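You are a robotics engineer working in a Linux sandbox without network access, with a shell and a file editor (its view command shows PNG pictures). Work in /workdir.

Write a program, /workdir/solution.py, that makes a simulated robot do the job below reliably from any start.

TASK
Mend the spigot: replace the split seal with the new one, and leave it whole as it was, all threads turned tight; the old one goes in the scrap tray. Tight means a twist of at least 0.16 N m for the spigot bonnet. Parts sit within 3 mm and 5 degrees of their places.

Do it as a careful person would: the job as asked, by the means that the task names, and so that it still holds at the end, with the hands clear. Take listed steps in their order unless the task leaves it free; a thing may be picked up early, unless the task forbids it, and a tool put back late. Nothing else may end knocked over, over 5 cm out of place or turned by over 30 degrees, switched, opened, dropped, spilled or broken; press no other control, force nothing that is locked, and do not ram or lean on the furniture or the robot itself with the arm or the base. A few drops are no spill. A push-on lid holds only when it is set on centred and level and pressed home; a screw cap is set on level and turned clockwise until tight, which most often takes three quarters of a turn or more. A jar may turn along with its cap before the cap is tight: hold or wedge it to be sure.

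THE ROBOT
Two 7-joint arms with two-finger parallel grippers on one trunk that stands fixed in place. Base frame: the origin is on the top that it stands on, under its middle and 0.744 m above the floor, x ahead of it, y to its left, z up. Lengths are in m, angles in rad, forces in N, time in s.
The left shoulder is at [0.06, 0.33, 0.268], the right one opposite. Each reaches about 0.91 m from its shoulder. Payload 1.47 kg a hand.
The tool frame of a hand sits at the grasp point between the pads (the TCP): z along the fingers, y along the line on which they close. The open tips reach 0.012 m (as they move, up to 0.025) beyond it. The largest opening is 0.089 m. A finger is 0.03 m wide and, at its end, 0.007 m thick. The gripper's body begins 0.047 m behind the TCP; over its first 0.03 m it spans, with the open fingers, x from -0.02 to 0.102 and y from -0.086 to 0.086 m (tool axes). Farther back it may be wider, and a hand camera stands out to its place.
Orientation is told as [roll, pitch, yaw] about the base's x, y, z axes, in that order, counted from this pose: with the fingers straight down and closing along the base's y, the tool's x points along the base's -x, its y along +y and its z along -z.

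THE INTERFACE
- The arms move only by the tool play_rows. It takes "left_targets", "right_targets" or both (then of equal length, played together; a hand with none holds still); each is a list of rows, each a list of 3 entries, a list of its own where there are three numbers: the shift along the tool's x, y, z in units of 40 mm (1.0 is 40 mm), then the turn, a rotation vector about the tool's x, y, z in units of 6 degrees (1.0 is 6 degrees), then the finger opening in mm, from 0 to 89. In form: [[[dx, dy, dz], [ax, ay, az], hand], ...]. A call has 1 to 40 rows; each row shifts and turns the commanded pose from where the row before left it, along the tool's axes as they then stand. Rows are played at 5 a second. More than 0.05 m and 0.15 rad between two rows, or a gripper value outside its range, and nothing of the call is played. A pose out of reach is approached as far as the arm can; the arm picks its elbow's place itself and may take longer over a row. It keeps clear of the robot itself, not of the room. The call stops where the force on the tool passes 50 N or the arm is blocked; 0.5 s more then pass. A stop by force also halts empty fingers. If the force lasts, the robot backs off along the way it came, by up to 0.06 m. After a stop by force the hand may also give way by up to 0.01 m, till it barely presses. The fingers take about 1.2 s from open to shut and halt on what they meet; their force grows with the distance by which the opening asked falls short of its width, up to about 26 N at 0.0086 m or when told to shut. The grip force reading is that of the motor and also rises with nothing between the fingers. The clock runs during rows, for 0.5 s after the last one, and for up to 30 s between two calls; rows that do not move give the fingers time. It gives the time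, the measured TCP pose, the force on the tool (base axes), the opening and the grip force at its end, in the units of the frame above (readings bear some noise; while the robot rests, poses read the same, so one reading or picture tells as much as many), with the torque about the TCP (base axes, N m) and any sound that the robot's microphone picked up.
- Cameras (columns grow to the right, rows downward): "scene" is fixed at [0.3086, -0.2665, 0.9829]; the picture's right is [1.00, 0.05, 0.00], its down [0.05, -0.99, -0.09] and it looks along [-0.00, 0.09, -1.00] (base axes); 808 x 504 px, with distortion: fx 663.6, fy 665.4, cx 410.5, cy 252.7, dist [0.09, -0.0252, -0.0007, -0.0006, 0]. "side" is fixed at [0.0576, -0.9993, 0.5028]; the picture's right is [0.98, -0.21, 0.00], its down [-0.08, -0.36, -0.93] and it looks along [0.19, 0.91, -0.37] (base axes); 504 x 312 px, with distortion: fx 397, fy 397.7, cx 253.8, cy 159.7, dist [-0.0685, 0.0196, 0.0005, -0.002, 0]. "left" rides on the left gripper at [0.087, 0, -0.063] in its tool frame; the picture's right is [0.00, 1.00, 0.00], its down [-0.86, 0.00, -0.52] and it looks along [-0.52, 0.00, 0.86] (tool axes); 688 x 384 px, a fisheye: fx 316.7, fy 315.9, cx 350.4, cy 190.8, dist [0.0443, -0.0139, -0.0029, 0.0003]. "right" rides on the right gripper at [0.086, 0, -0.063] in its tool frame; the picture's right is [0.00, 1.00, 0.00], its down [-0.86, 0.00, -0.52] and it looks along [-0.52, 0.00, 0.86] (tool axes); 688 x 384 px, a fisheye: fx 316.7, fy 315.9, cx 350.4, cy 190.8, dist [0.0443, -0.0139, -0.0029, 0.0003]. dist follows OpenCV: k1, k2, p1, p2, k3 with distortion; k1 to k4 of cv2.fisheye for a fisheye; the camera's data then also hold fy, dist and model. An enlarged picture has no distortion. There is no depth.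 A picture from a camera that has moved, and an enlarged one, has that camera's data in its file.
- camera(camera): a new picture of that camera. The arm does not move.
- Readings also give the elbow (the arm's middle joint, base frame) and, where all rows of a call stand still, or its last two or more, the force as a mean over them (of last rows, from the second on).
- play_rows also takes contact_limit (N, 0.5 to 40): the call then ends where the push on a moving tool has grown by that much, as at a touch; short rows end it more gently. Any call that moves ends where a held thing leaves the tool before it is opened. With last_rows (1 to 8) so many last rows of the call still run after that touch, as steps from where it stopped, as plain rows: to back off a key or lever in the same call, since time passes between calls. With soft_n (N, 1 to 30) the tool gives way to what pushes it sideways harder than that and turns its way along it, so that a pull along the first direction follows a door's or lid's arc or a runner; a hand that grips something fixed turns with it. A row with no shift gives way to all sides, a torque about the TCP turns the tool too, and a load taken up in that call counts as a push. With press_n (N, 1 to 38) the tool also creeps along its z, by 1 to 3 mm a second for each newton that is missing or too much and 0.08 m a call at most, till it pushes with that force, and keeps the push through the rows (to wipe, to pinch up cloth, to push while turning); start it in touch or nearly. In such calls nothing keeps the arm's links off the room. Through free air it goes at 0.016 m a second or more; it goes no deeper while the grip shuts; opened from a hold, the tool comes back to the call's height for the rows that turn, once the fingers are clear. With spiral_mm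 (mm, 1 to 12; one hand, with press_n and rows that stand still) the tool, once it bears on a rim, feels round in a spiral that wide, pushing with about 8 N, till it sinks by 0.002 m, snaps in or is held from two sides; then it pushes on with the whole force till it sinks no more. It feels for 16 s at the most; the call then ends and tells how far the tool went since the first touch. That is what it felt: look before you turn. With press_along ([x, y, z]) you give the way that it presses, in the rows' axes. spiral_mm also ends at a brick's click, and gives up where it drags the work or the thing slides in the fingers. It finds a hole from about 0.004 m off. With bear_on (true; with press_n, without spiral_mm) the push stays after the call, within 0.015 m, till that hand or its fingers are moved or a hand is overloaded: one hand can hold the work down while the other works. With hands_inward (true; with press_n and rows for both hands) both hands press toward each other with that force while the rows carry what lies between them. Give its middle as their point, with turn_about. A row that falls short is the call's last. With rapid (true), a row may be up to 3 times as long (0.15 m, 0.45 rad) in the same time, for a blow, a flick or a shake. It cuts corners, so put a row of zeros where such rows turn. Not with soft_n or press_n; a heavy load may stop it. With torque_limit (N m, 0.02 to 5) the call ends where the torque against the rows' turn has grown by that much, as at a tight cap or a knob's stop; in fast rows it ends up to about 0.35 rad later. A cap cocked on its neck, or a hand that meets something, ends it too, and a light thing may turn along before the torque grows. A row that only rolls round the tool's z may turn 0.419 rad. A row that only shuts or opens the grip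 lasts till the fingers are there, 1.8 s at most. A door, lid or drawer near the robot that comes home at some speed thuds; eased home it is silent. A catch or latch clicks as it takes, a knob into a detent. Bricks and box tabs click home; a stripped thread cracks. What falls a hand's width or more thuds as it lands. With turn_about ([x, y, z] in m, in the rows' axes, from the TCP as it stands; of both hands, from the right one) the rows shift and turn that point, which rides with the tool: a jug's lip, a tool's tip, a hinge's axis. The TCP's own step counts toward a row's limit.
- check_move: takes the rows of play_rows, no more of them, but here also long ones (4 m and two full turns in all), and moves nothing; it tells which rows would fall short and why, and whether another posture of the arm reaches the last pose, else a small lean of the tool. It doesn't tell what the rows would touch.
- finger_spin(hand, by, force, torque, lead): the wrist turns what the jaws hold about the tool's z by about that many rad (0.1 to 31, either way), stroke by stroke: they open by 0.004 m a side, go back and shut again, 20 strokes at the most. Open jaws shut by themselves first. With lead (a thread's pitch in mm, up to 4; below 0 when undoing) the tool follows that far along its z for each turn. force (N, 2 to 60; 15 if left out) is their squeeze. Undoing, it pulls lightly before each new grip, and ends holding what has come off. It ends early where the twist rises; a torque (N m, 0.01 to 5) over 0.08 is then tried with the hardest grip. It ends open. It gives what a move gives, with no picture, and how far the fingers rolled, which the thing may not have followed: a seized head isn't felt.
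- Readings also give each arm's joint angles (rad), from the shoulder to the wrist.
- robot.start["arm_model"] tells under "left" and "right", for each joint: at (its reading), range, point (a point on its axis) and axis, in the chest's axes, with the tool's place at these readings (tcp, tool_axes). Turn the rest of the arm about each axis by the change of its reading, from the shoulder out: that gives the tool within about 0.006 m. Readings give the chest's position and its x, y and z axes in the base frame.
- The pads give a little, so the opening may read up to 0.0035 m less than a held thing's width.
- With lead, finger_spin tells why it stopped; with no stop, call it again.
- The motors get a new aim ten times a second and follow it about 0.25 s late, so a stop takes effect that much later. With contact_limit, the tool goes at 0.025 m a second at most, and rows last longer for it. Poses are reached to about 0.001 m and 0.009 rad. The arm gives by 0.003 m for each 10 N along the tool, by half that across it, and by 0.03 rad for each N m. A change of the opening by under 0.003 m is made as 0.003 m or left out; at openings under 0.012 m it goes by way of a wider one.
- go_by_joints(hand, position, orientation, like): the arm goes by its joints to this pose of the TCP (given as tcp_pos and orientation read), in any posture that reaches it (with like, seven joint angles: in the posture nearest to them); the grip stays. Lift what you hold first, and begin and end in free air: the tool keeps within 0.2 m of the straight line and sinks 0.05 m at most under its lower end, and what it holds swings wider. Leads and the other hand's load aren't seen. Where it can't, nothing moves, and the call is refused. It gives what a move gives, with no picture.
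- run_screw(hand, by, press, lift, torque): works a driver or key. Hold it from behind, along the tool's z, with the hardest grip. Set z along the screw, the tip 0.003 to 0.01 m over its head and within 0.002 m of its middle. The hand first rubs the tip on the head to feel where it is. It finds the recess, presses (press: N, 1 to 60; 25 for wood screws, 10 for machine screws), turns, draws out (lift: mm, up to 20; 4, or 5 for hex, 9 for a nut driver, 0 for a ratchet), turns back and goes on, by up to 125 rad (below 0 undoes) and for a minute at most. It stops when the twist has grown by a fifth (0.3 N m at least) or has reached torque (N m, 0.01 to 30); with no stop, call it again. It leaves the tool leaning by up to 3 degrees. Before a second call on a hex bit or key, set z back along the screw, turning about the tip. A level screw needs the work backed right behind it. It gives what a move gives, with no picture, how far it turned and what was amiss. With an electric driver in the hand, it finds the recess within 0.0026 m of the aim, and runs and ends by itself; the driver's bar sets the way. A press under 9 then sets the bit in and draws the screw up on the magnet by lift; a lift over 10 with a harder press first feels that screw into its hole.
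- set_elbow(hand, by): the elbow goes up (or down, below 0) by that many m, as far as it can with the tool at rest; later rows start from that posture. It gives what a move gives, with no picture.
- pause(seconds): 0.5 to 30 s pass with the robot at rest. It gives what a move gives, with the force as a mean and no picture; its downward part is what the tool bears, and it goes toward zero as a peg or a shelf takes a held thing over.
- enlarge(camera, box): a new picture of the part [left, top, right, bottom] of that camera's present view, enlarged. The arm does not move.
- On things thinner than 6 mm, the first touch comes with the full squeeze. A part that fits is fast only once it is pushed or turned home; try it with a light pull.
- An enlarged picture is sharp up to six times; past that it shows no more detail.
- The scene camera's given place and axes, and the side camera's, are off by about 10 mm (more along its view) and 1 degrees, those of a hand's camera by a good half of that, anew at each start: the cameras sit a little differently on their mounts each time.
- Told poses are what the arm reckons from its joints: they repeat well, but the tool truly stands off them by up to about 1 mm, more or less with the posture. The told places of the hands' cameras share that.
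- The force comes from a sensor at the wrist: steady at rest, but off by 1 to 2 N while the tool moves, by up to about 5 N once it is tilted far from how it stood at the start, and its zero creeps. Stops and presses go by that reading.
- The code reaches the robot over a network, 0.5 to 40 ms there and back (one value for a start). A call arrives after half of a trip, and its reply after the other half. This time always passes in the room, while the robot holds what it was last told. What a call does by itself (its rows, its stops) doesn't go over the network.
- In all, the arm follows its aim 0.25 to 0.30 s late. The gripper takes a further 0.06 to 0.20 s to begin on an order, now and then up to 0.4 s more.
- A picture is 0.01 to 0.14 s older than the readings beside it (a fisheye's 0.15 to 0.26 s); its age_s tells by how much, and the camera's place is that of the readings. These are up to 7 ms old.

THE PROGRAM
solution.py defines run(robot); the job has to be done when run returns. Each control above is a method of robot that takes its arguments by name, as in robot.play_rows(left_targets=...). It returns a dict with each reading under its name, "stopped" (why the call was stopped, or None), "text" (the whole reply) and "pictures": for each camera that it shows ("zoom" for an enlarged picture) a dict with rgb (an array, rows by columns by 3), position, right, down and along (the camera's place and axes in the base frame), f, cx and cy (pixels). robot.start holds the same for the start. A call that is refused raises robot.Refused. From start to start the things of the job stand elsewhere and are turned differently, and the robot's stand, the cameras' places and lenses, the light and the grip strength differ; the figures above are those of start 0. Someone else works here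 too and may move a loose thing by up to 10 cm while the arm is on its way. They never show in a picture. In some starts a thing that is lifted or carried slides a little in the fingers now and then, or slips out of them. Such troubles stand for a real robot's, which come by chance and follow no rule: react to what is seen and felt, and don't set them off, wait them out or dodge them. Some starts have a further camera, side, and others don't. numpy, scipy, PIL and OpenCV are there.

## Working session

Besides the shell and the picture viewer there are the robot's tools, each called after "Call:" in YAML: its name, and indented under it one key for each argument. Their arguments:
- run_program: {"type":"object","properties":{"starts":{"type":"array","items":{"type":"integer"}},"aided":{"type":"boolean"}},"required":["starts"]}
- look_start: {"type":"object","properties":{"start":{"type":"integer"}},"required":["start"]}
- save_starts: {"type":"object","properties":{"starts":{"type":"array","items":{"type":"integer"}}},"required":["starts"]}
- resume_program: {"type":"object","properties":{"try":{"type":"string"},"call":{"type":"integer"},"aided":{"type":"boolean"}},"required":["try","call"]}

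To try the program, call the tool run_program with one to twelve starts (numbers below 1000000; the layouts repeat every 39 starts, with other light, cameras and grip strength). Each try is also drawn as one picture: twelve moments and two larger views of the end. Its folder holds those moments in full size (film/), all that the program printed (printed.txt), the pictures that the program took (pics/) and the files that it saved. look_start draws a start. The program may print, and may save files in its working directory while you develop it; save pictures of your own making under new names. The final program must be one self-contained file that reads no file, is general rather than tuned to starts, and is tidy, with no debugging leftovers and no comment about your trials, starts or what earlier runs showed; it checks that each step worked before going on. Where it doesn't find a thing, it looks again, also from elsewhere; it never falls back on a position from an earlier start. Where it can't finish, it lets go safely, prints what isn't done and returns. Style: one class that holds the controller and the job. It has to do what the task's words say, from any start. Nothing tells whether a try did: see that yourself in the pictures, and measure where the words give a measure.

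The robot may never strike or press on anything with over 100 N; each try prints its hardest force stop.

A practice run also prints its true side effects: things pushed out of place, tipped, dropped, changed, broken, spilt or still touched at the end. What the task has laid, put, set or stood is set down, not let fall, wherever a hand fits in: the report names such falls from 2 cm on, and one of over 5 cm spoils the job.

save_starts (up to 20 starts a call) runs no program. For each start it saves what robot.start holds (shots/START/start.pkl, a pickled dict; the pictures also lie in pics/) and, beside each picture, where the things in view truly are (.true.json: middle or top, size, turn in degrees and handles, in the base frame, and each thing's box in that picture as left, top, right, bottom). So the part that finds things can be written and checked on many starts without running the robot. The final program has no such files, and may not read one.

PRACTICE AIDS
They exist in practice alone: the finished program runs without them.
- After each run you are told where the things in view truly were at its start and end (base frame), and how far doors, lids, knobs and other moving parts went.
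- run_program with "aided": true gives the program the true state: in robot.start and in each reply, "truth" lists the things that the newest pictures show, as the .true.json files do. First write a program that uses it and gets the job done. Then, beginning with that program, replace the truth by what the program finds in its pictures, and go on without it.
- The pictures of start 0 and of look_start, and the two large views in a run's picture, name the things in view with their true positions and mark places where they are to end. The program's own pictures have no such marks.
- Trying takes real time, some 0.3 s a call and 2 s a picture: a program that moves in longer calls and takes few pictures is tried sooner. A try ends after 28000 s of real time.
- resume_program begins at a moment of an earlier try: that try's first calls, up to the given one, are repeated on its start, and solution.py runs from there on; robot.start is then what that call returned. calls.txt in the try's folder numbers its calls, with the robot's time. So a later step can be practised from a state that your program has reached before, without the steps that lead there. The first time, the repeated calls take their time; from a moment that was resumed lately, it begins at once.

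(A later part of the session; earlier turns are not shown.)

```bash
cd /workdir && cat dev/mk.sh && wc -l dev/p1.py dev/p2.py && cat dev/p1.py
```

```text
#!/bin/sh
cd /workdir; if [ "$1" = final ]; then cat dev/p1.py dev/p2.py > solution.py; else cat dev/p1.py dev/p2.py dev/dbg.py $1 > solution.py; fi; python -c "import ast;ast.parse(open('solution.py').read())" && python -m pyflakes solution.py 2>/dev/null; wc -l solution.py
  382 dev/p1.py
 1083 dev/p2.py
 1465 total
"""Mends the spigot: bonnet off, split seal into the scrap tray, new seal in, bonnet back on tight.

Things are found by colour and outline, then measured by fitting solid models to the edges in the
hand camera's pictures. Poses are 4 x 4 matrices in the base frame; shapes are drawn up in mm.
"""
import re
from itertools import product
from types import SimpleNamespace

import cv2
import numpy as np
from numpy.linalg import inv, norm
from scipy.ndimage import distance_transform_edt, gaussian_filter, map_coordinates, maximum_filter
from scipy.spatial import ConvexHull
from scipy.spatial.transform import Rotation

UP = np.array([0.0, 0.0, 1.0])
TURN = 2 * np.pi
GREEN, PALE, WHITE, DARK, RED, YELLOW, TAN = range(7)
DOWNWARD = np.diag([1.0, -1.0, -1.0, 1.0])

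# Heights above the table (m): the spigot's rim, the bonnet's foot as it meets the thread, the hand on its way.
RIM, THREAD_START, TRAVEL = 0.084, 0.079, 0.175
PITCH, THREAD = 0.002, 3 * TURN - 0.05  # m a turn, and rad from the thread's start to tight
TIGHT, FIRM = 0.235, 0.4  # N m: safely over the 0.16 that the task asks for, and the most that is sought
PRESS = 41  # N, enough for the stiffest push fit
GIVE = 0.00015  # m for each N across the tool
LEANS = np.linspace(-22.5, 22.5, 7)  # degrees by which a grip may lean where the spigot is far off or hemmed in

# A part's size and gripped width, its foot's height when home, and how far from its foot
# its weight is centred and the finger tips stay (m).
SEAL = SimpleNamespace(height=0.043, radius=0.011, width=0.012, home=0.058, centre=0.016, tips=0.0285)
BONNET = SimpleNamespace(height=0.062, radius=0.020, width=0.040, home=0.073, centre=0.030, tips=0.003)
PARTS = {"new seal": SEAL, "split seal": SEAL, "bonnet": BONNET}
# The share of a thing's edges that have to fit a picture for it to count as found.
FOUND = {"new seal": 0.6, "split seal": 0.55, "bonnet": 0.68, "tray": 0.48}


# ---------------------------------------------------------------- geometry

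def frame(position=(0, 0, 0), turn=(0, 0, 0)):
    pose = np.eye(4)
    pose[:3, :3] = Rotation.from_rotvec(turn).as_matrix()
    pose[:3, 3] = position
    return pose


def carry(pose, points):
    return np.asarray(points) @ pose[:3, :3].T + pose[:3, 3]


def moved(pose, shift=(0, 0, 0), turn=(0, 0, 0)):
    """The pose shifted, and turned about its own origin, along the outer frame's axes."""
    return frame(pose[:3, 3] + shift, turn) @ frame(-pose[:3, 3]) @ pose


def lies(pose):
    return pose[2, 2] < 0.7


def slants(poses):
    """The angles by which the poses' z axes are off straight down."""
    return np.arccos(np.clip(-poses[..., 2, 2], -1, 1))


def askew(grips, pose):
    """How hard these grips make it to stand a lying part up."""
    return np.interp(slants(inv(pose) @ grips), [0.65, 1.2, 1.3], [0, 0.9, 1.7]) + 0.25 * slants(grips)


def likeness(stances, other):
    return np.exp(-norm((stances - other) / [0.03, 0.03, 0.03, 0.5, 0.15, 0.15], axis=1))


def unit(vectors):
    return vectors / np.maximum(norm(vectors, axis=-1, keepdims=True), 1e-12)


def wrap(angle):
    return (angle + np.pi) % TURN - np.pi


def bearing(vector):
    return np.arctan2(vector[..., 1], vector[..., 0])


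def angles(count):
    return np.arange(count) * TURN / count


def circle(count):
    return np.c_[np.cos(angles(count)), np.sin(angles(count)), np.zeros(count)]


def grid(step, *spans):
    """Offsets in steps, out to the given span along each axis."""
    axes = [np.arange(-round(span / step), round(span / step) + 1) * step for span in spans]
    return np.stack(np.meshgrid(*axes, indexing="ij"), -1).reshape(-1, len(spans))


# ---------------------------------------------------------------- shapes

def block(xs, ys, zs):
    return np.array(list(product(xs, ys, zs)), float)


def turned(*profile):
    """Corners of a round solid about z, from its (radius, height) pairs."""
    return np.vstack([radius * circle(32) + height * UP for radius, height in profile])


def shape(*solids, mark=(0, 0, 0), mark_size=20, spacing=2.0):
    """Joins convex solids, each (colour, corners), into points along their edges.

    The mark is the middle of a patch of the first solid's colour, by which the thing is spotted.
    """
    rows, planes = [], []
    for index, (colour, corners) in enumerate(solids):
        hull = ConvexHull(corners)
        normals = hull.equations[:, :3]
        planes.append(np.unique(hull.equations.round(5), axis=0) / [1, 1, 1, 1000])
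        for face, k in product(range(len(normals)), range(3)):
            other = hull.neighbors[face, k]
            if other > face and normals[face] @ normals[other] < 0.9995:
                a, b = corners[hull.simplices[face, [k - 1, k - 2]]]
                count = max(1, round(norm(b - a) / spacing))
                rows += [[*(a + (b - a) * (i + 0.5) / count) / 1000, *unit(b - a),
                          *normals[face], *normals[other], index, colour] for i in range(count)]
    rows = np.array(rows)
    return SimpleNamespace(
        points=rows[:, :3], tangents=rows[:, 3:6], faces=rows[:, 6:12].reshape(-1, 2, 3),
        owners=rows[:, 12].astype(int), colours=rows[:, 13].astype(int), planes=planes,
        colour=solids[0][0], mark=np.array(mark) / 1000, mark_size=mark_size / 1000, spacing=spacing / 1000)


def seal_shape(colour):
    return shape((colour, turned((8.2, 0), (9.6, 1.6), (11, 22))), (colour, turned((6, 22), (6, 42), (5, 43))),
                 mark=(0, 0, 20), spacing=1.5)


def tip_reach(gap):
    """How far the finger tips stand beyond the TCP: they swing on 55 mm links."""
    return np.sqrt(0.055 ** 2 - (gap / 2 - 0.009) ** 2) - 0.030


def finger_shape(gap):
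    half, tip = 500 * gap, 1000 * tip_reach(gap)
    layers = [((-15, 14.5), (0.1, 2), -1.3), ((-15, 15.5), (2, 7), -0.8), ((-8, 8), (7, 14), -11.3)]
    return shape(*[(DARK, block(xs, side * (half + np.array(ys)), (tip - 60, tip + end)))
                   for side in (-1, 1) for xs, ys, end in layers], spacing=1.5)


SHAPES = {
    "spigot": shape(
        (DARK, turned((14.8, 44.7), (14.8, 84))),
        (DARK, turned((7.3, 22.4), (10, 46))),
        (DARK, turned((9.8, 0), (9.8, 50))[:, ::-1] + 56.3 * UP),
        (DARK, turned((15.6, 48), (15.6, 56.2))[:, ::-1] + 56.3 * UP),
        (PALE, block((-29.6, 84.6), (-44.4, 44.4), (3.5, 4.1))),
        (PALE, block((18.3, 41.6), (-66.4, 66.4), (2.5, 3))),
        (PALE, block((56.2, 59.6), (-27.6, 27.6), (4.1, 83.8))), spacing=3.0),
    "bonnet": shape(
        (RED, np.vstack([block((-5, 5), (-8, 8), [32.3]), block((-5.5, -0.3), (-11, 11), [61.7])])),
        (DARK, turned((20, 0), (20, 21.6))),
        (DARK, turned((10.9, 21.6), (10.9, 32.3))), mark=(-1.5, 0, 50), mark_size=16),
    "new seal": seal_shape(WHITE),
    "split seal": seal_shape(TAN),
    "tray": shape((YELLOW, np.vstack([turned((5, 0), (8.7, 21))[::2] + corner
                                      for corner in block((-36, 36), (-46, 46), [0])])),
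                  mark=(0, 0, 11), mark_size=90, spacing=4.0),
}


# ---------------------------------------------------------------- vision

def ramp(values, low, high):
    return np.clip((values - low) / (high - low), 0, 1)


def table_colour(log, usual=None):
    """The green of the table in a picture of log colours, or the usual one if it shows none like that."""
    patches = cv2.resize(log, None, fx=1 / 8, fy=1 / 8, interpolation=cv2.INTER_AREA).reshape(-1, 3)
    plain = patches[(np.ptp(patches, axis=1) < 0.35) & (patches[:, 1] > np.log(60))]
    plain = plain if len(plain) > 20 else patches
    greenness = plain @ [-0.5, 1, -0.5]
    green = np.median(plain[greenness >= np.percentile(greenness, 97) - 0.04], axis=0)
    return green if usual is None or norm(np.diff(green - usual)) < 0.05 else usual


def colour_classes(log):
    """How well each pixel fits each colour class, from its log colour against that of the table."""
    r, g, b = log.transpose(2, 0, 1)
    tint, warmth = g - (r + b) / 2, r - b
    hue = tint - 0.3 * warmth
    neutral = ramp(abs(warmth - 0.07), 0.35, 0.2)
    return np.stack([
        ramp(abs(tint), 0.07, 0.04) * ramp(abs(warmth), 0.25, 0.15) * ramp(g, -0.9, -0.6),
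        neutral * ramp(g - 4 * tint, -0.2, 1.1),
        neutral * (0.6 * ramp(tint, -0.015, -0.06) * ramp(g, -0.9, -0.5) + 0.4 * ramp(g, -0.1, 0.5)),
        ramp(g, -0.25, -0.7) * ramp(warmth, 0.6, 0.35),
        ramp(r - g, 0.35, 0.6) * ramp(g - b, 0.4, 0.2),
        ramp(warmth, 0.3, 0.5) * ramp(hue, -0.24, -0.18) * ramp(tint, -0.03, 0.03),
        ramp(warmth, 0.45, 0.65) * ramp(hue, -0.19, -0.25) * ramp(tint, -0.25, -0.15),
    ], -1)


def project(view, local):
    """Pixels at which a view shows points given in its camera's frame."""
    x, y, z = np.moveaxis(local, -1, 0)
    radius = np.hypot(x, y) + 1e-12
    if view.model == "fisheye":
        angle = np.arctan2(radius, z)
        spread = angle * np.polyval([*view.dist[::-1], 1], np.minimum(angle, 1.5) ** 2)
    else:
        spread = radius / np.maximum(z, 1e-4)
        if view.model:
            spread = spread * np.polyval([*view.dist[1::-1], 1], np.minimum(spread, 1.0) ** 2)
    return np.stack([x, y], -1) * (spread / radius)[..., None] * view.focal + view.centre


def in_picture(view, pixels, border=0):
    return ((pixels >= border) & (pixels <= view.size - 1 - border)).all(-1)


def colour_at(view, pixels, colours):
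    """Class values at these pixels; zero outside the picture."""
    column, row = np.moveaxis(np.clip(pixels.round(), 0, view.size - 1).astype(int), -1, 0)
    return view.classes[row, column, colours] * in_picture(view, pixels)


def colour_of(view, points, colour):
    """Class values that a view shows at these points of the room."""
    return colour_at(view, project(view, carry(inv(view.pose), points)), colour)


def covered(points, eye, planes):
    """Which points the convex solid with these planes hides from the eye."""
    start = points @ planes[:, :3].T + planes[:, 3]
    rate = start - (planes[:, :3] @ eye + planes[:, 3]) + 1e-12
    enter = np.where(rate > 0, start / rate, 0).max(1, initial=0)
    leave = np.where(rate < 0, start / rate, 1).min(1, initial=1)
    return (leave - enter) * norm(points - eye, axis=1) > 0.0004


def visible_edges(model, pose, others=()):
    """Edge points that the camera sees of a model posed in its frame, and which are on an outline."""
    eye = inv(pose)[:3, 3]
    front = np.einsum("ni,nki->nk", eye - model.points, model.faces) > 0
    outline = front[:, 0] != front[:, 1]
    seen = np.flatnonzero(outline | front.all(1) & (model.faces.prod(1).sum(1) < 0.6))
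    for index, planes in enumerate(model.planes):
        seen = seen[(model.owners[seen] == index) | ~covered(model.points[seen], eye, planes)]
    for other, its_pose in others:
        to_other = inv(its_pose)
        for planes in other.planes:
            seen = seen[~covered(carry(to_other @ pose, model.points[seen]), to_other[:3, 3], planes)]
    return seen, outline[seen]


def edge_pixels(view, model, pose, seen):
    """Pixels of edge points, and the outward normals of the edges there."""
    points = model.points[seen]
    outward = np.cross(model.tangents[seen], unit(points - inv(pose)[:3, 3]))
    outward *= np.sign((outward * model.faces[seen].sum(1)).sum(1, keepdims=True))
    here, ahead, outside = (project(view, carry(pose, points + 1e-4 * step))
                            for step in (0, model.tangents[seen], outward))
    normals = unit(ahead - here)[:, ::-1] * [1, -1]
    return here, normals * np.where((normals * (outside - here)).sum(1, keepdims=True) < 0, -1, 1)


def outline_scores(view, model, pose, shifts, band, others=()):
    """For each shift of the pose, how well the model's colours end at its outline (up to 1)."""
    seen, outline = visible_edges(model, pose, others)
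    seen = seen[outline]
    seen = seen[::1 + len(seen) // 150]
    if len(seen) < 8:
        return np.zeros(len(shifts))
    pixels, normals = edge_pixels(view, model, pose, seen)
    points, colours = carry(pose, model.points[seen]), model.colours[seen]
    slopes = (project(view, points + 1e-4 * np.eye(3)[:, None]) - pixels) / 1e-4
    pixels = pixels + np.tensordot(shifts, slopes, 1)
    step = normals * max(1.5, band * view.focal[0] / norm(points.mean(0)))
    contrast = colour_at(view, pixels - step, colours) - colour_at(view, pixels + step, colours)
    contrast *= 0.6 * in_picture(view, pixels + step) + 0.4 * colour_at(view, pixels + 2 * step, GREEN)
    weights = np.bincount(colours)[colours] ** -0.8
    return contrast @ weights / weights.sum()


def nearest_edges(view, pixels, normals, reach):
    """Offset along each normal to the strongest edge within reach pixels, and its strength."""
    steps = np.arange(-round(2 * reach) - 2, round(2 * reach) + 3) / 2
    lines = (pixels[:, None] + steps[:, None] * normals[:, None]).astype(np.float32)
    profiles = cv2.remap(view.image, lines, None, cv2.INTER_LINEAR, borderMode=cv2.BORDER_REPLICATE)
    slopes = norm(profiles[:, 2:] - profiles[:, :-2], axis=2)
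    before, middle, after, steps = slopes[:, :-2], slopes[:, 1:-1], slopes[:, 2:], steps[2:-2]
    peaks = middle * (middle >= before) * (middle >= after)
    offsets = steps + 0.25 * (before - after) / np.minimum(before - 2 * middle + after, -1e-6)
    best = np.arange(len(pixels)), (peaks * np.exp(-(steps / reach) ** 2)).argmax(1)
    return offsets[best] * (peaks[best] > 0), peaks[best]


def fit_edges(views, arrange, spread, reaches):
    """Finds the numbers x, each about zero give or take its spread, that lay models on their edges.

    arrange(x, view) lists (model, pose in the camera's frame, weight); a model of weight zero only
    hides others. Returns x and the share of the outlines that then lies on edges.
    """
    spread = np.array(spread, float)
    x, share = np.zeros(len(spread)), 0.0
    for reach in reaches:
        slopes, misses, weights, outlines = [], [], [], []
        for view in views:
            placed = arrange(x, view)
            nudged = [arrange(x + step, view) for step in 1e-5 * np.eye(len(x))]
            for index, (model, pose, weight) in enumerate(placed):
                if not weight:
                    continue
                seen, outline = visible_edges(model, pose, [p[:2] for p in placed if p[0] is not model])
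                pixels, normals = edge_pixels(view, model, pose, seen)
                keep = in_picture(view, pixels, 3)
                if not keep.any():
                    continue
                points, pixels, normals = model.points[seen[keep]], pixels[keep], normals[keep]
                scale = max(2.0, reach * view.focal[0] / norm(carry(pose, points.mean(0))))
                offsets, strengths = nearest_edges(view, pixels, normals, scale)
                moves = [project(view, carry(other[index][1], points)) - pixels for other in nudged]
                slopes.append((np.array(moves) * normals).sum(2).T / 1e-5 / scale)
                misses.append(offsets / scale)
                weights.append(weight * ramp(strengths, 3, 20))
                outlines.append(np.where(strengths > 4, 1, -1) * (outline | (model.colours[seen] != DARK))[keep])
        if not slopes:
            return x, 0.0
        slopes, misses, weights, outlines = map(np.concatenate, (slopes, misses, weights, outlines))
        trust = weights
        for _ in range(8):
            step = np.linalg.solve(slopes.T * trust @ slopes + np.diag(spread ** -2),
                                   slopes.T * trust @ misses - x / spread ** 2)
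            left = misses - slopes @ step
            trust = weights / (1 + (left / 0.4) ** 2) ** 2
        x = x + step
        share = np.sum((outlines > 0) & (abs(left) < 0.5)) / max(45, np.count_nonzero(outlines))
    return x, share


def spot(view, model, rests, centre, radius, count=5):
    """Likely poses of a thing that rests, in one of the given ways, on the level through centre.

    Returns (score, pose) pairs, the best first.
    """
    to_camera, eye = inv(view.pose), view.pose[:3, 3]
    cell = max(0.003, model.mark_size / 12)
    points = centre + grid(cell, radius, radius, 0) + carry(rests[0], model.mark)[2] * UP
    side = round(len(points) ** 0.5)
    patch = colour_at(view, project(view, carry(to_camera, points)), model.colour).reshape(side, side)
    blur = 0.3 * model.mark_size / cell
    blobs = gaussian_filter(patch, blur) - gaussian_filter(patch, 2 * blur)
    blobs = (blobs * (blobs == maximum_filter(blobs, round(4 * blur)))).ravel()
    span = 0.008 + 0.2 * model.mark_size
    shifts = grid(span / 7, span, span, 0)
    found = []
    for index in [i for i in np.argsort(-blobs)[:count] if blobs[i] > 0.04]:
        ray = points[index] - eye
        for rest in rests:
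            mark = carry(rest, model.mark)
            pose = moved(rest, eye + ray * (centre[2] + mark[2] - eye[2]) / ray[2] - mark)
            scores = outline_scores(view, model, to_camera @ pose, shifts @ view.pose[:3, :3], span / 7)
            found.append((scores.max(), moved(pose, shifts[scores.argmax()])))
    return sorted(found, key=lambda pair: -pair[0])


def make_view(picture, mount=np.eye(4), green=None):
    """A picture with its camera's data; mount is how the camera truly sits against its told pose."""
    told = frame(picture["position"])
    told[:3, :3] = Rotation.from_matrix(np.c_[picture["right"], picture["down"], picture["along"]]).as_matrix()
    image = cv2.GaussianBlur(picture["rgb"].astype(np.float32), (0, 0), 0.8)
    log = np.log(image + 6)
    green = table_colour(log, green)
    return SimpleNamespace(
        image=image, green=green, classes=colour_classes(log - green), size=np.array(image.shape[1::-1]),
        focal=np.array([picture["f"], picture.get("fy", picture["f"])]),
        centre=np.array([picture["cx"], picture["cy"]]),
        model=picture.get("model"), dist=picture.get("dist"), told=told, pose=told @ mount)
```

```bash
cd /workdir && sed -n 1,420p dev/p2.py
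```

```text
# ---------------------------------------------------------------- controller and job

class SpigotMender:
    """Drives one arm at a time. A step that goes wrong raises RuntimeError and is tried afresh.

    A stance is a tool pose as (x, y, z, swivel, lean about x, lean about y); the swivel is the
    hand's turn about the vertical, counted from the middle of the wrist's range.
    """

    def __init__(self, robot):
        self.robot = robot
        self.readings = dict(robot.start)
        self.shoulders = {hand: np.add(arm["point"][1], robot.start["chest position"])
                          for hand, arm in robot.start["arm_model"].items() if hand in ("left", "right")}
        self.mounts, self.lens = {}, None
        self.hand, self.flipped, self.aim, self.opening = None, False, None, None
        self.zero_force, self.table = np.zeros(3), 0.0
        self.poses = {}
        self.held, self.in_hand = None, None
        self.cells, self.bare, self.room = None, None, None
        self.lever_heading, self.widest_range = None, (0, 0)
        self.last_goal, self.shunned, self.troubles = np.zeros(6), [], 0
        self.overviews = self.first_views()

    # ------------------------------------------------------------ talking to the robot

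    def call(self, control, **arguments):
        try:
            reply = getattr(self.robot, control)(**arguments)
        except self.robot.Refused as refusal:
            raise RuntimeError(f"{control} was refused: {refusal}") from None
        self.readings.update(reply)
        return reply

    def read(self, reading):
        return np.array(self.readings[f"{self.hand}_{reading}"])

    def tool(self):
        turn = Rotation.from_euler("xyz", self.read("orientation")).as_rotvec()
        return frame(self.read("tcp_pos"), turn) @ np.diag([-1, 1, -1, 1])

    def rows(self, poses):
        steps = inv([self.aim, *poses[:-1]]) @ poses
        turns = Rotation.from_matrix(steps[:, :3, :3]).as_rotvec(degrees=True)
        return {f"{self.hand}_targets": [[(step[:3, 3] / 0.04).tolist(), (turn / 6).tolist(), 1000 * self.opening]
                                         for step, turn in zip(steps, turns)]}

    def play(self, poses, **limit):
        """Moves through the poses and comes to rest. Returns whether the given limit ended it."""
        for first in range(0, len(poses), 38):
            part = list(poses[first:first + 38])
            reply = self.call("play_rows", **self.rows(part + 2 * part[-1:]), **limit)
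            stopped = reply["stopped"] or ("out of reach" if "out of reach" in reply["text"] else "")
            self.aim = moved(self.tool(), -GIVE * self.read("ft_force")) if stopped else part[-1]
            if self.held and ("left the tool" in stopped or self.read("finger_gap") < 0.6 * PARTS[self.held].width):
                name, self.held = self.held, None
                self.poses[name] = frame([*self.aim[:2, 3], self.table])
                raise RuntimeError(f"the {name} slipped out of the fingers")
            if stopped:
                if limit and "asked" in stopped:
                    return True
                raise RuntimeError(stopped)
        return False

    def correct_aim(self):
        """In free air, notes the force's zero and draws the reckoned aim toward the measured pose."""
        self.zero_force = self.read("ft_force")
        offset = inv(self.aim) @ self.tool()
        shift = offset[:3, 3] - 0.7 * np.clip(offset[:3, 3], -0.0006, 0.0006)
        self.aim = self.aim @ frame(shift, 0.4 * Rotation.from_matrix(offset[:3, :3]).as_rotvec())

    def push(self, height, most):
        """Pushes or pulls straight toward a height, till the tool is there or the force is reached.

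        The loaded arm also bends sideways, which would jam a fit, so the aim gives way to side loads.
        """
        way = np.sign(height - self.tool()[2, 3])
        for _ in range(45):
            force, left = self.read("ft_force") - self.zero_force, way * (height - self.tool()[2, 3])
            spare = most + way * force[2]
            if left < 0.0005 or spare < 0:
                return
            step = min(0.001 + 0.004 * ramp(norm(force[:2]), 7, 3), left + 0.001, (spare + 3) * 2 * GIVE)
            self.line(moved(self.aim, 1.4 * GIVE * force * [1, 1, 0] + way * step * UP), 0.003)

    def line(self, goal, step=0.02, **options):
        """Moves straight to a nearby pose, by this many metres a row."""
        shift = goal[:3, 3] - self.aim[:3, 3]
        turn = Rotation.from_matrix(goal[:3, :3] @ self.aim[:3, :3].T).as_rotvec()
        count = int(max(norm(shift) / step, norm(turn) / 0.12)) + 1
        return self.play([moved(self.aim, shift * i / count, turn * i / count)
                          for i in range(1, count + 1)], **options)

    def set_fingers(self, opening):
        if opening != self.opening:
            self.opening = opening
            self.play([self.aim])

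    def reachable_rows(self, poses):
        """How many of the poses the arm can go through, one after the other, from where it is."""
        short = re.search(r"fall short: rows? (\d+)", self.call("check_move", **self.rows(poses))["text"])
        return int(short.group(1)) - 1 if short else len(poses)

    # ------------------------------------------------------------ choosing poses and ways

    def poses_of(self, stances):
        stances = np.atleast_2d(stances)
        headings = bearing(stances[:, :3] - self.shoulders[self.hand]) + stances[:, 3] + np.pi * self.flipped
        leans = Rotation.from_rotvec(np.c_[stances[:, 4:], np.zeros(len(stances))])
        poses = np.tile(np.eye(4), (len(stances), 1, 1))
        poses[:, :3, :3] = (leans * Rotation.from_rotvec(np.outer(headings, UP))).as_matrix() * [1, -1, -1]
        poses[:, :3, 3] = stances[:, :3]
        return poses

    def stances_of(self, poses):
        poses = np.reshape(poses, (-1, 4, 4))
        leans = unit(np.cross(-UP, poses[:, :3, 2])) * slants(poses)[:, None]
        headings = bearing(Rotation.from_rotvec(-leans).apply(poses[:, :3, 0]))
        swivels = headings - bearing(poses[:, :3, 3] - self.shoulders[self.hand]) - np.pi * self.flipped
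        return np.c_[poses[:, :3, 3], wrap(swivels), leans[:, :2]]

    def swivel(self):
        return self.stances_of(self.aim)[0, 3]

    def hand_balls(self):
        """The hand, its camera and what it holds as balls (x, y, z, radius) in the tool frame."""
        gap = self.read("finger_gap") if self.held else self.opening
        half, tip = gap / 2, tip_reach(gap)
        side = [(0.009, half + 0.004, tip - 0.006, 0.007), (-0.009, half + 0.004, tip - 0.006, 0.007),
                (0, half + 0.006, tip - 0.028, 0.017), (0, half + 0.014, -0.028, 0.017),
                (0, 0.045 + half / 2, -0.06, 0.02), (0, 0.02, -0.1, 0.034)]
        balls = side + [(x, -y, z, r) for x, y, z, r in side]
        balls += [(0.085, 0, -0.067, 0.02), (0.058, 0, -0.095, 0.016),
                  (0, 0, -0.135, 0.04), (0, 0, -0.19, 0.04), (0, 0, -0.25, 0.042)]
        if self.held:
            part = PARTS[self.held]
            balls.append((*carry(self.in_hand, 0.011 * UP), part.radius + 0.003))
        return np.array(balls)

    def posts(self, ignore=()):
        """The robot's stand and the known things as upright cylinders (x, y, radius, height)."""
        posts = [(*shoulder[:2], 0.078, 0.4) for shoulder in self.shoulders.values()]
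        posts += [(0, 0, 0.055, 0.16), (-0.03, 0, 0.035, 1.0)]
        for name, pose in self.poses.items():
            if name in ignore or name == self.held:
                continue
            if name == "spigot":
                spots = [(0, 0, 0.015), (0.03, 0, 0.012), (0.06, 0, 0.017), (0.058, 0.02, 0.01), (0.058, -0.02, 0.01)]
                posts += [(*carry(pose, (x, y, 0))[:2], r, RIM) for x, y, r in spots["neck" in ignore:]]
            elif name == "tray":
                wall = circle(24) / abs(circle(24)).max(1, keepdims=True) * [0.041, 0.051, 0]
                posts += [(*p[:2], 0.005, 0.021) for p in carry(pose, wall)]
            else:
                part = PARTS[name]
                ends = carry(pose, np.outer([0.011, part.height - 0.008], UP))
                posts += [(*p[:2], part.radius, max(p[2] - self.table + 0.008, 2 * part.radius)) for p in ends]
        return np.array(posts)

    def wrists(self, poses):
        """Where the wrist's middle joint is at these tool poses, counted from the shoulder."""
        along = poses[:, :3, 2]
        heels = poses[:, :3, 3] - 0.247 * along - self.shoulders[self.hand]
        outward = unit(heels - along * (heels * along).sum(1, keepdims=True))
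        return heels + (0.076 if self.flipped else -0.076) * outward

    def clearance(self, poses, ignore=()):
        """Least distance of hand and wrist from the posts, and from what may stand on unseen table.

        Unseen things are taken to be as steep as a leaning board; a leaning hand keeps farther from them.
        """
        balls, posts = np.vstack([self.hand_balls(), (0, 0, -0.247, 0.055)]), self.posts(ignore)
        points = np.einsum("nij,mj->nmi", poses[:, :3, :3], balls[:, :3]) + poses[:, None, :3, 3]
        points[:, -1] = self.shoulders[self.hand] + self.wrists(poses)
        heights = points[..., 2] - self.table
        beside = norm(points[..., None, :2] - posts[:, :2], axis=-1) - posts[:, 2]
        beside -= 0.014 * (heights[..., None] > 0.22)  # the shoulders are thicker than their pedestals
        above = heights[..., None] - posts[:, 3]
        gaps = np.where((beside > 0) & (above > 0), np.hypot(beside, above), np.maximum(beside, above)).min(-1)
        gaps = np.minimum(gaps, np.where(balls[:, 2] < -0.02, heights, 1.0))
        room = self.look_up(self.room, points) - 0.08 * np.outer(norm(poses[:, :2, 2], axis=1), balls[:, 2] < -0.15)
        gaps = np.minimum(gaps, np.maximum((2 * room + heights) / 5 ** 0.5, heights - 0.27))
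        return (gaps - balls[:, 3]).min(1)

    def strain(self, poses, ignore=()):
        """How awkward each pose is: about 1 where the hand would touch or the arm fall short."""
        poses = np.reshape(poses, (-1, 4, 4))
        wrists, swivel = self.wrists(poses), abs(self.stances_of(poses)[:, 3])
        stretch = norm(wrists, axis=1)
        cramp = stretch - 0.5 if self.flipped else 0.185 - norm(wrists[:, :2], axis=1)
        excesses = [1 - self.clearance(poses, ignore) / 0.025, (stretch - 0.605) / 0.04, cramp / 0.03,
                    (swivel - (1.9 if self.flipped else 2.4)) / 0.45]
        return (np.maximum(excesses, 0) ** 2).sum(0)

    def effort(self, poses, ignore=()):
        """The strain, steeper as it nears a touch, and more for poses like those that led to trouble."""
        strains, stances = self.strain(poses, ignore), self.stances_of(poses)
        return strains + strains ** 3 + 0.5 * sum(likeness(stances, other) for other in self.shunned)

    def ways(self, start, goal):
        """Lists of stances to pass on the way, the plainest first."""
        yield []
        lowest = self.table + TRAVEL
        detours = [0 * UP, *0.05 * circle(8), *0.11 * circle(8), *0.2 * circle(8)]
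        for level in (lowest, max(lowest, start[2], goal[2]), lowest + 0.14):
            a, b = (np.r_[stance[:2], max(stance[2], level), stance[3:]] for stance in (start, goal))
            yield [a, b]
            for detour in detours:
                hub = (a[:3] + b[:3]) / 2 + detour
                yield [a, np.r_[hub, a[3:]], np.r_[hub, b[3:]], b]

    def travel(self, goal, then=()):
        """Goes through free air to the goal, if the poses in then can follow. Returns whether it did."""
        start, end = self.stances_of([self.aim, goal])
        bearable = max(0.4, self.strain([self.aim, goal]).max() + 0.05)
        paths = []
        for way in self.ways(start, end):
            legs = [np.linspace(a, b, int(max(norm(b[:3] - a[:3]) / 0.035, self.angle(a, b) / 0.125)) + 2)[1:]
                    for a, b in zip([start, *way], [*way, end])]
            path = self.poses_of(np.vstack(legs))
            excess = max(0.0, self.strain(path).max() - bearable)
            paths.append((excess + len(path) / 300, path))
            if excess == 0 and len(paths) <= 2:
                break
        for _, path in sorted(paths, key=lambda pair: pair[0])[:3]:
            trial = [*path[::-(1 + len(path) // 36)][::-1], *then]
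            if self.reachable_rows(trial) == len(trial):
                if self.play(path, **({"contact_limit": 9} if self.clearance(path).min() < 0 else {})):
                    raise RuntimeError("the hand touched something on its way")
                if self.read("elbow")[2] < 0.35:
                    self.call("set_elbow", hand=self.hand, by=0.2)
                self.correct_aim()
                return True
        return False

    def angle(self, a, b):
        """Upper bound on how fast the tool turns between two stances, as an angle for the whole leg."""
        headings = np.unwrap(bearing(np.linspace(a[:3], b[:3], 21) - self.shoulders[self.hand]))
        return abs(20 * np.diff(headings) + b[3] - a[3]).max() + norm(b[4:] - a[4:])

    def approach(self, goals, costs=0.0, lift=0.0, ignore=()):
        """Goes to lift above the easiest of the goal poses that the arm can reach; returns that goal."""
        goals = np.array(goals)
        above, stances = frame(lift * UP) @ goals, self.stances_of(goals)
        costs = costs + np.maximum(self.effort(goals, ignore), self.effort(above, ignore))
        costs += 0.02 * abs(stances[:, 3] - self.swivel())
        leeway = 0.015 + 0.002 * self.troubles  # so near to things, the hand feels its way
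        for _ in range(min(10, len(goals))):
            best = costs.argmin()
            self.last_goal = stances[best]
            if self.clearance(goals[[best]], ignore)[0] > -leeway and self.travel(above[best], [goals[best]]):
                return goals[best]
            self.shunned.append(stances[best])
            costs += likeness(stances, stances[best])
            costs[best] = np.inf
        raise RuntimeError("the arm finds no free way to the place")

    def rise(self, height=TRAVEL):
        """Lifts the tool straight up to this height above the table, or as far as the arm goes."""
        lift = self.table + height - self.aim[2, 3]
        if lift > 0.002:
            path = [moved(self.aim, z * UP) for z in np.linspace(0, lift, int(lift / 0.015) + 2)[1:]]
            self.play(path[:self.reachable_rows(path)])
            self.correct_aim()

    # ------------------------------------------------------------ choosing the arm

    def select(self, hand, flipped=False):
        self.hand, self.flipped, self.widest_range, self.shunned = hand, flipped, (0, 0), []
        self.aim, self.opening = self.tool(), float(np.clip(self.read("finger_gap"), 0, 0.089))

    def take_posture(self, radius, azimuth, joints):
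        self.rise(0.38)
        place = self.shoulders[self.hand][:2] + radius * np.array([np.cos(azimuth), np.sin(azimuth)])
        pose = self.poses_of([*place, 0.39, 0, 0, 0])[0] @ np.diag([-1, 1, -1, 1])
        self.call("go_by_joints", hand=self.hand, position=pose[:3, 3].tolist(), like=joints,
                  orientation=Rotation.from_matrix(pose[:3, :3]).as_euler("xyz").tolist())
        self.aim = self.tool()

    def choose_arm(self, *names):
        """Readies the arm and wrist posture that work best at these things, and parks the other arm.

        Returns whether that was a change. A flipped wrist reaches close to the arm's own base.
        """
        points = [self.poses[name][:3, 3] + {"spigot": 0.1, "bonnet": 0.027}.get(name, 0.055) * UP
                  for name in names if name in self.poses]
        before = self.hand, self.flipped, self.opening
        costs = {}
        for self.hand, self.flipped, self.opening in product(self.shoulders, (False, True), [0.04]):
            cost = 0.9 * self.flipped - 1.8 * (before[:2] == (self.hand, self.flipped))
            for point in points:
                poses = self.poses_over(point)
                cost += (self.strain(poses, [*PARTS, "neck", "tray"]) + 6 * slants(poses)).min()
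            costs[self.hand, self.flipped] = cost
        self.hand, self.flipped, self.opening = before
        hand, flipped = min(costs, key=costs.get)
        if (hand, flipped) == before[:2]:
            return False
        other = "left" if hand == "right" else "right"
        self.select(other)
        if min(norm((point - self.shoulders[other])[:2]) for point in points) < 0.4:
            self.take_posture(0.52, 1.41 * np.sign(self.shoulders[other][1]), [1.6, -0.2, -3.0, 1.3, 0, 1.64, 0])
        elif min(norm((point - self.aim[:3, 3])[:2]) for point in points) < 0.65:
            self.take_posture(0.32, 0.0, [0, -0.5, 0, 2.0, 0, 1.64, 0])
        self.select(hand, flipped)
        if flipped:
            self.take_posture(0.28, 0.0, [0, 0, 0, 1.6, 3.0, -1.54, 0])
        elif abs(self.read("joint angles")[[2, 4]]).max() > 2:
            self.take_posture(0.32, 0.0, [0, -0.5, 0, 2.0, 0, 1.64, 0])
        return True

    # ------------------------------------------------------------ looking

    def look(self, point=None, width=0.0):
        """A new view from the working hand; enlarged to a width about a point, if given."""
        mount = self.mounts.get(self.hand, np.eye(4))
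        if point is None:
            view = self.lens = make_view(self.call("camera", camera=self.hand)["pictures"][self.hand], mount)
            view.on_tool = inv(self.tool()) @ view.pose
            self.chart(view)
        else:
            local = carry(inv(self.tool() @ self.lens.on_tool), point)
            half = np.clip(0.5 * width * self.lens.focal[0] / norm(local), 70, self.lens.size[1] / 2)
            middle = np.clip(project(self.lens, local), half, self.lens.size - half)
            box = np.r_[middle - half, middle + half].round().astype(int).tolist()
            picture = self.call("enlarge", camera=self.hand, box=box)["pictures"]["zoom"]
            view = make_view(picture, mount, self.lens.green)
        view.fingers = finger_shape(self.read("finger_gap")), self.tool()
        return view

    def chart(self, view):
        """Notes where the view shows bare table, and how far each place is from unknown things."""
        steep = unit(view.pose[:3, 3] - self.cells)[..., 2] > 0.45
        self.bare |= steep & (colour_of(view, self.cells, GREEN) > 0.6)
        known = self.bare.copy()
        discs = [(shoulder, 0.115) for shoulder in self.shoulders.values()] + [(0 * UP, 0.08)]
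        for name, pose in self.poses.items():
            discs.append((carry(pose, (0.027 * (name == "spigot"), 0, 0.025)), 0.035 if name in PARTS else 0.085))
        for centre, radius in discs:
            known |= norm(self.cells[..., :2] - centre[:2], axis=-1) < radius
        known = cv2.medianBlur(known.astype(np.uint8), 5)
        self.room = 0.005 * (distance_transform_edt(known) - distance_transform_edt(1 - known))

    def look_up(self, chart, points):
        indices = (points[..., :2] - self.cells[0, 0, :2]) / 0.005
        return map_coordinates(chart, np.moveaxis(indices, -1, 0), order=1, mode="nearest")

    def poses_over(self, point, distance=0.0):
        """Tool poses, upright and leaning, that point at a place from this distance."""
        leans = [(0, 0), *0.17 * circle(8)[:, :2], *0.35 * circle(12)[:, :2], *0.52 * circle(12)[:, :2]]
        stances = np.array([[*point, swivel, *lean] for swivel in np.linspace(-2.8, 2.8, 17) for lean in leans])
        return self.poses_of(stances) @ frame(-distance * UP)

    def hover(self, point, distance, unlike=()):
        """Brings the hand over a place, if it can with a swivel unlike the given ones. Returns its swivel."""
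        poses = self.poses_over(point, distance)
        swivels = self.stances_of(poses)[:, 3]
        costs = 2 * slants(poses) + sum(0.5 * np.exp(-abs(wrap(swivels - other))) for other in unlike)
        return self.stances_of(self.approach(poses, costs))[0, 3]

    def in_front(self, view, name):
        """What may hide the named thing in a view, as (model, pose in the camera's frame)."""
        things = [(SHAPES["spigot"], self.poses["spigot"]), view.fingers]
        if self.held not in (None, name):
            things.append((SHAPES[self.held], self.tool() @ self.in_hand))
        if "bonnet" not in (self.held, name):
            things.append((SHAPES["bonnet"], self.poses["bonnet"]))
        return [(model, inv(view.pose) @ pose) for model, pose in things]

    def measure(self, name, view, pose, spread, axes=np.eye(4)):
        """Refines a pose by shifts and turns along the given axes. Returns it and how well it fits."""
        model, others, to_camera = SHAPES[name], self.in_front(view, name), inv(view.pose)

        def place(x):
            return moved(pose, axes[:3, :3] @ x[:3], axes[:3, :3] @ x[3:])

        x, share = fit_edges([view], lambda x, _: [(model, to_camera @ place(x), 1)] + [(*o, 0) for o in others],
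                             np.maximum(spread, 1e-6), model.spacing * np.array([2, 1.4, 1, 0.7, 0.4]))
        seen = to_camera @ place(x)
        colours = outline_scores(view, model, seen, np.zeros((1, 3)), 0.0012, others)[0]
        shown = in_picture(view, project(view, carry(seen, model.points[visible_edges(model, seen, others)[0]])))
        whole = shown.sum() / max(1, len(visible_edges(model, seen)[0]))
        return place(x), float(share * ramp(colours, 0, 0.2) * ramp(whole, 0, 0.8 if name in PARTS else 0.5))

    def spot_spigot(self, view, centre, radius):
        """The spigot's rough pose, by its red lever on a dark body over a pale plate; or None."""
        rests = [frame(BONNET.home * UP, angle * UP) for angle in angles(6) / 2]
        levers = []
        for _, pose in spot(view, SHAPES["bonnet"], rests, centre, radius, 12):
            if all(norm(pose[:3, 3] - other[:3, 3]) > 0.02 for other in levers):
                levers.append(pose)
        shifts, to_camera = grid(0.002, 0.004, 0.004, 0), inv(view.pose)
        best, found = 0.19, None
        for lever, angle in product(levers[:5], angles(48)):
            pose = frame(lever[:3, 3] - BONNET.home * UP, angle * UP)
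            scores = outline_scores(view, SHAPES["spigot"], to_camera @ pose, shifts @ view.pose[:3, :3], 0.003,
                                    [(SHAPES["bonnet"], to_camera @ lever)])
            if scores.max() > best:
                best, found = scores.max(), moved(pose, shifts[scores.argmax()])
        return found

    def first_views(self):
        """Views in which to seek the spigot: those of the start, then new ones with the arms swung about."""
        for camera in ("scene", "left", "right", "side"):
            if camera in self.robot.start["pictures"]:
                yield make_view(self.robot.start["pictures"][camera])
        for azimuth, hand in product((0.0, 0.9, -0.7), self.shoulders):
            self.select(hand)
            side = np.sign(self.shoulders[hand][1])
            self.take_posture(0.32, azimuth * side, [-azimuth, -0.5, 0, 2.0, 0, 1.64, 0])
            for camera in ("scene", hand):
                yield make_view(self.call("camera", camera=camera)["pictures"][camera])

    def find_spigot(self):
        for view in self.overviews:
            pose = self.spot_spigot(view, np.array([0.2, 0, self.table]), 1.2)
            if pose is not None:
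                break
        else:
            raise RuntimeError("no camera shows the spigot")
```

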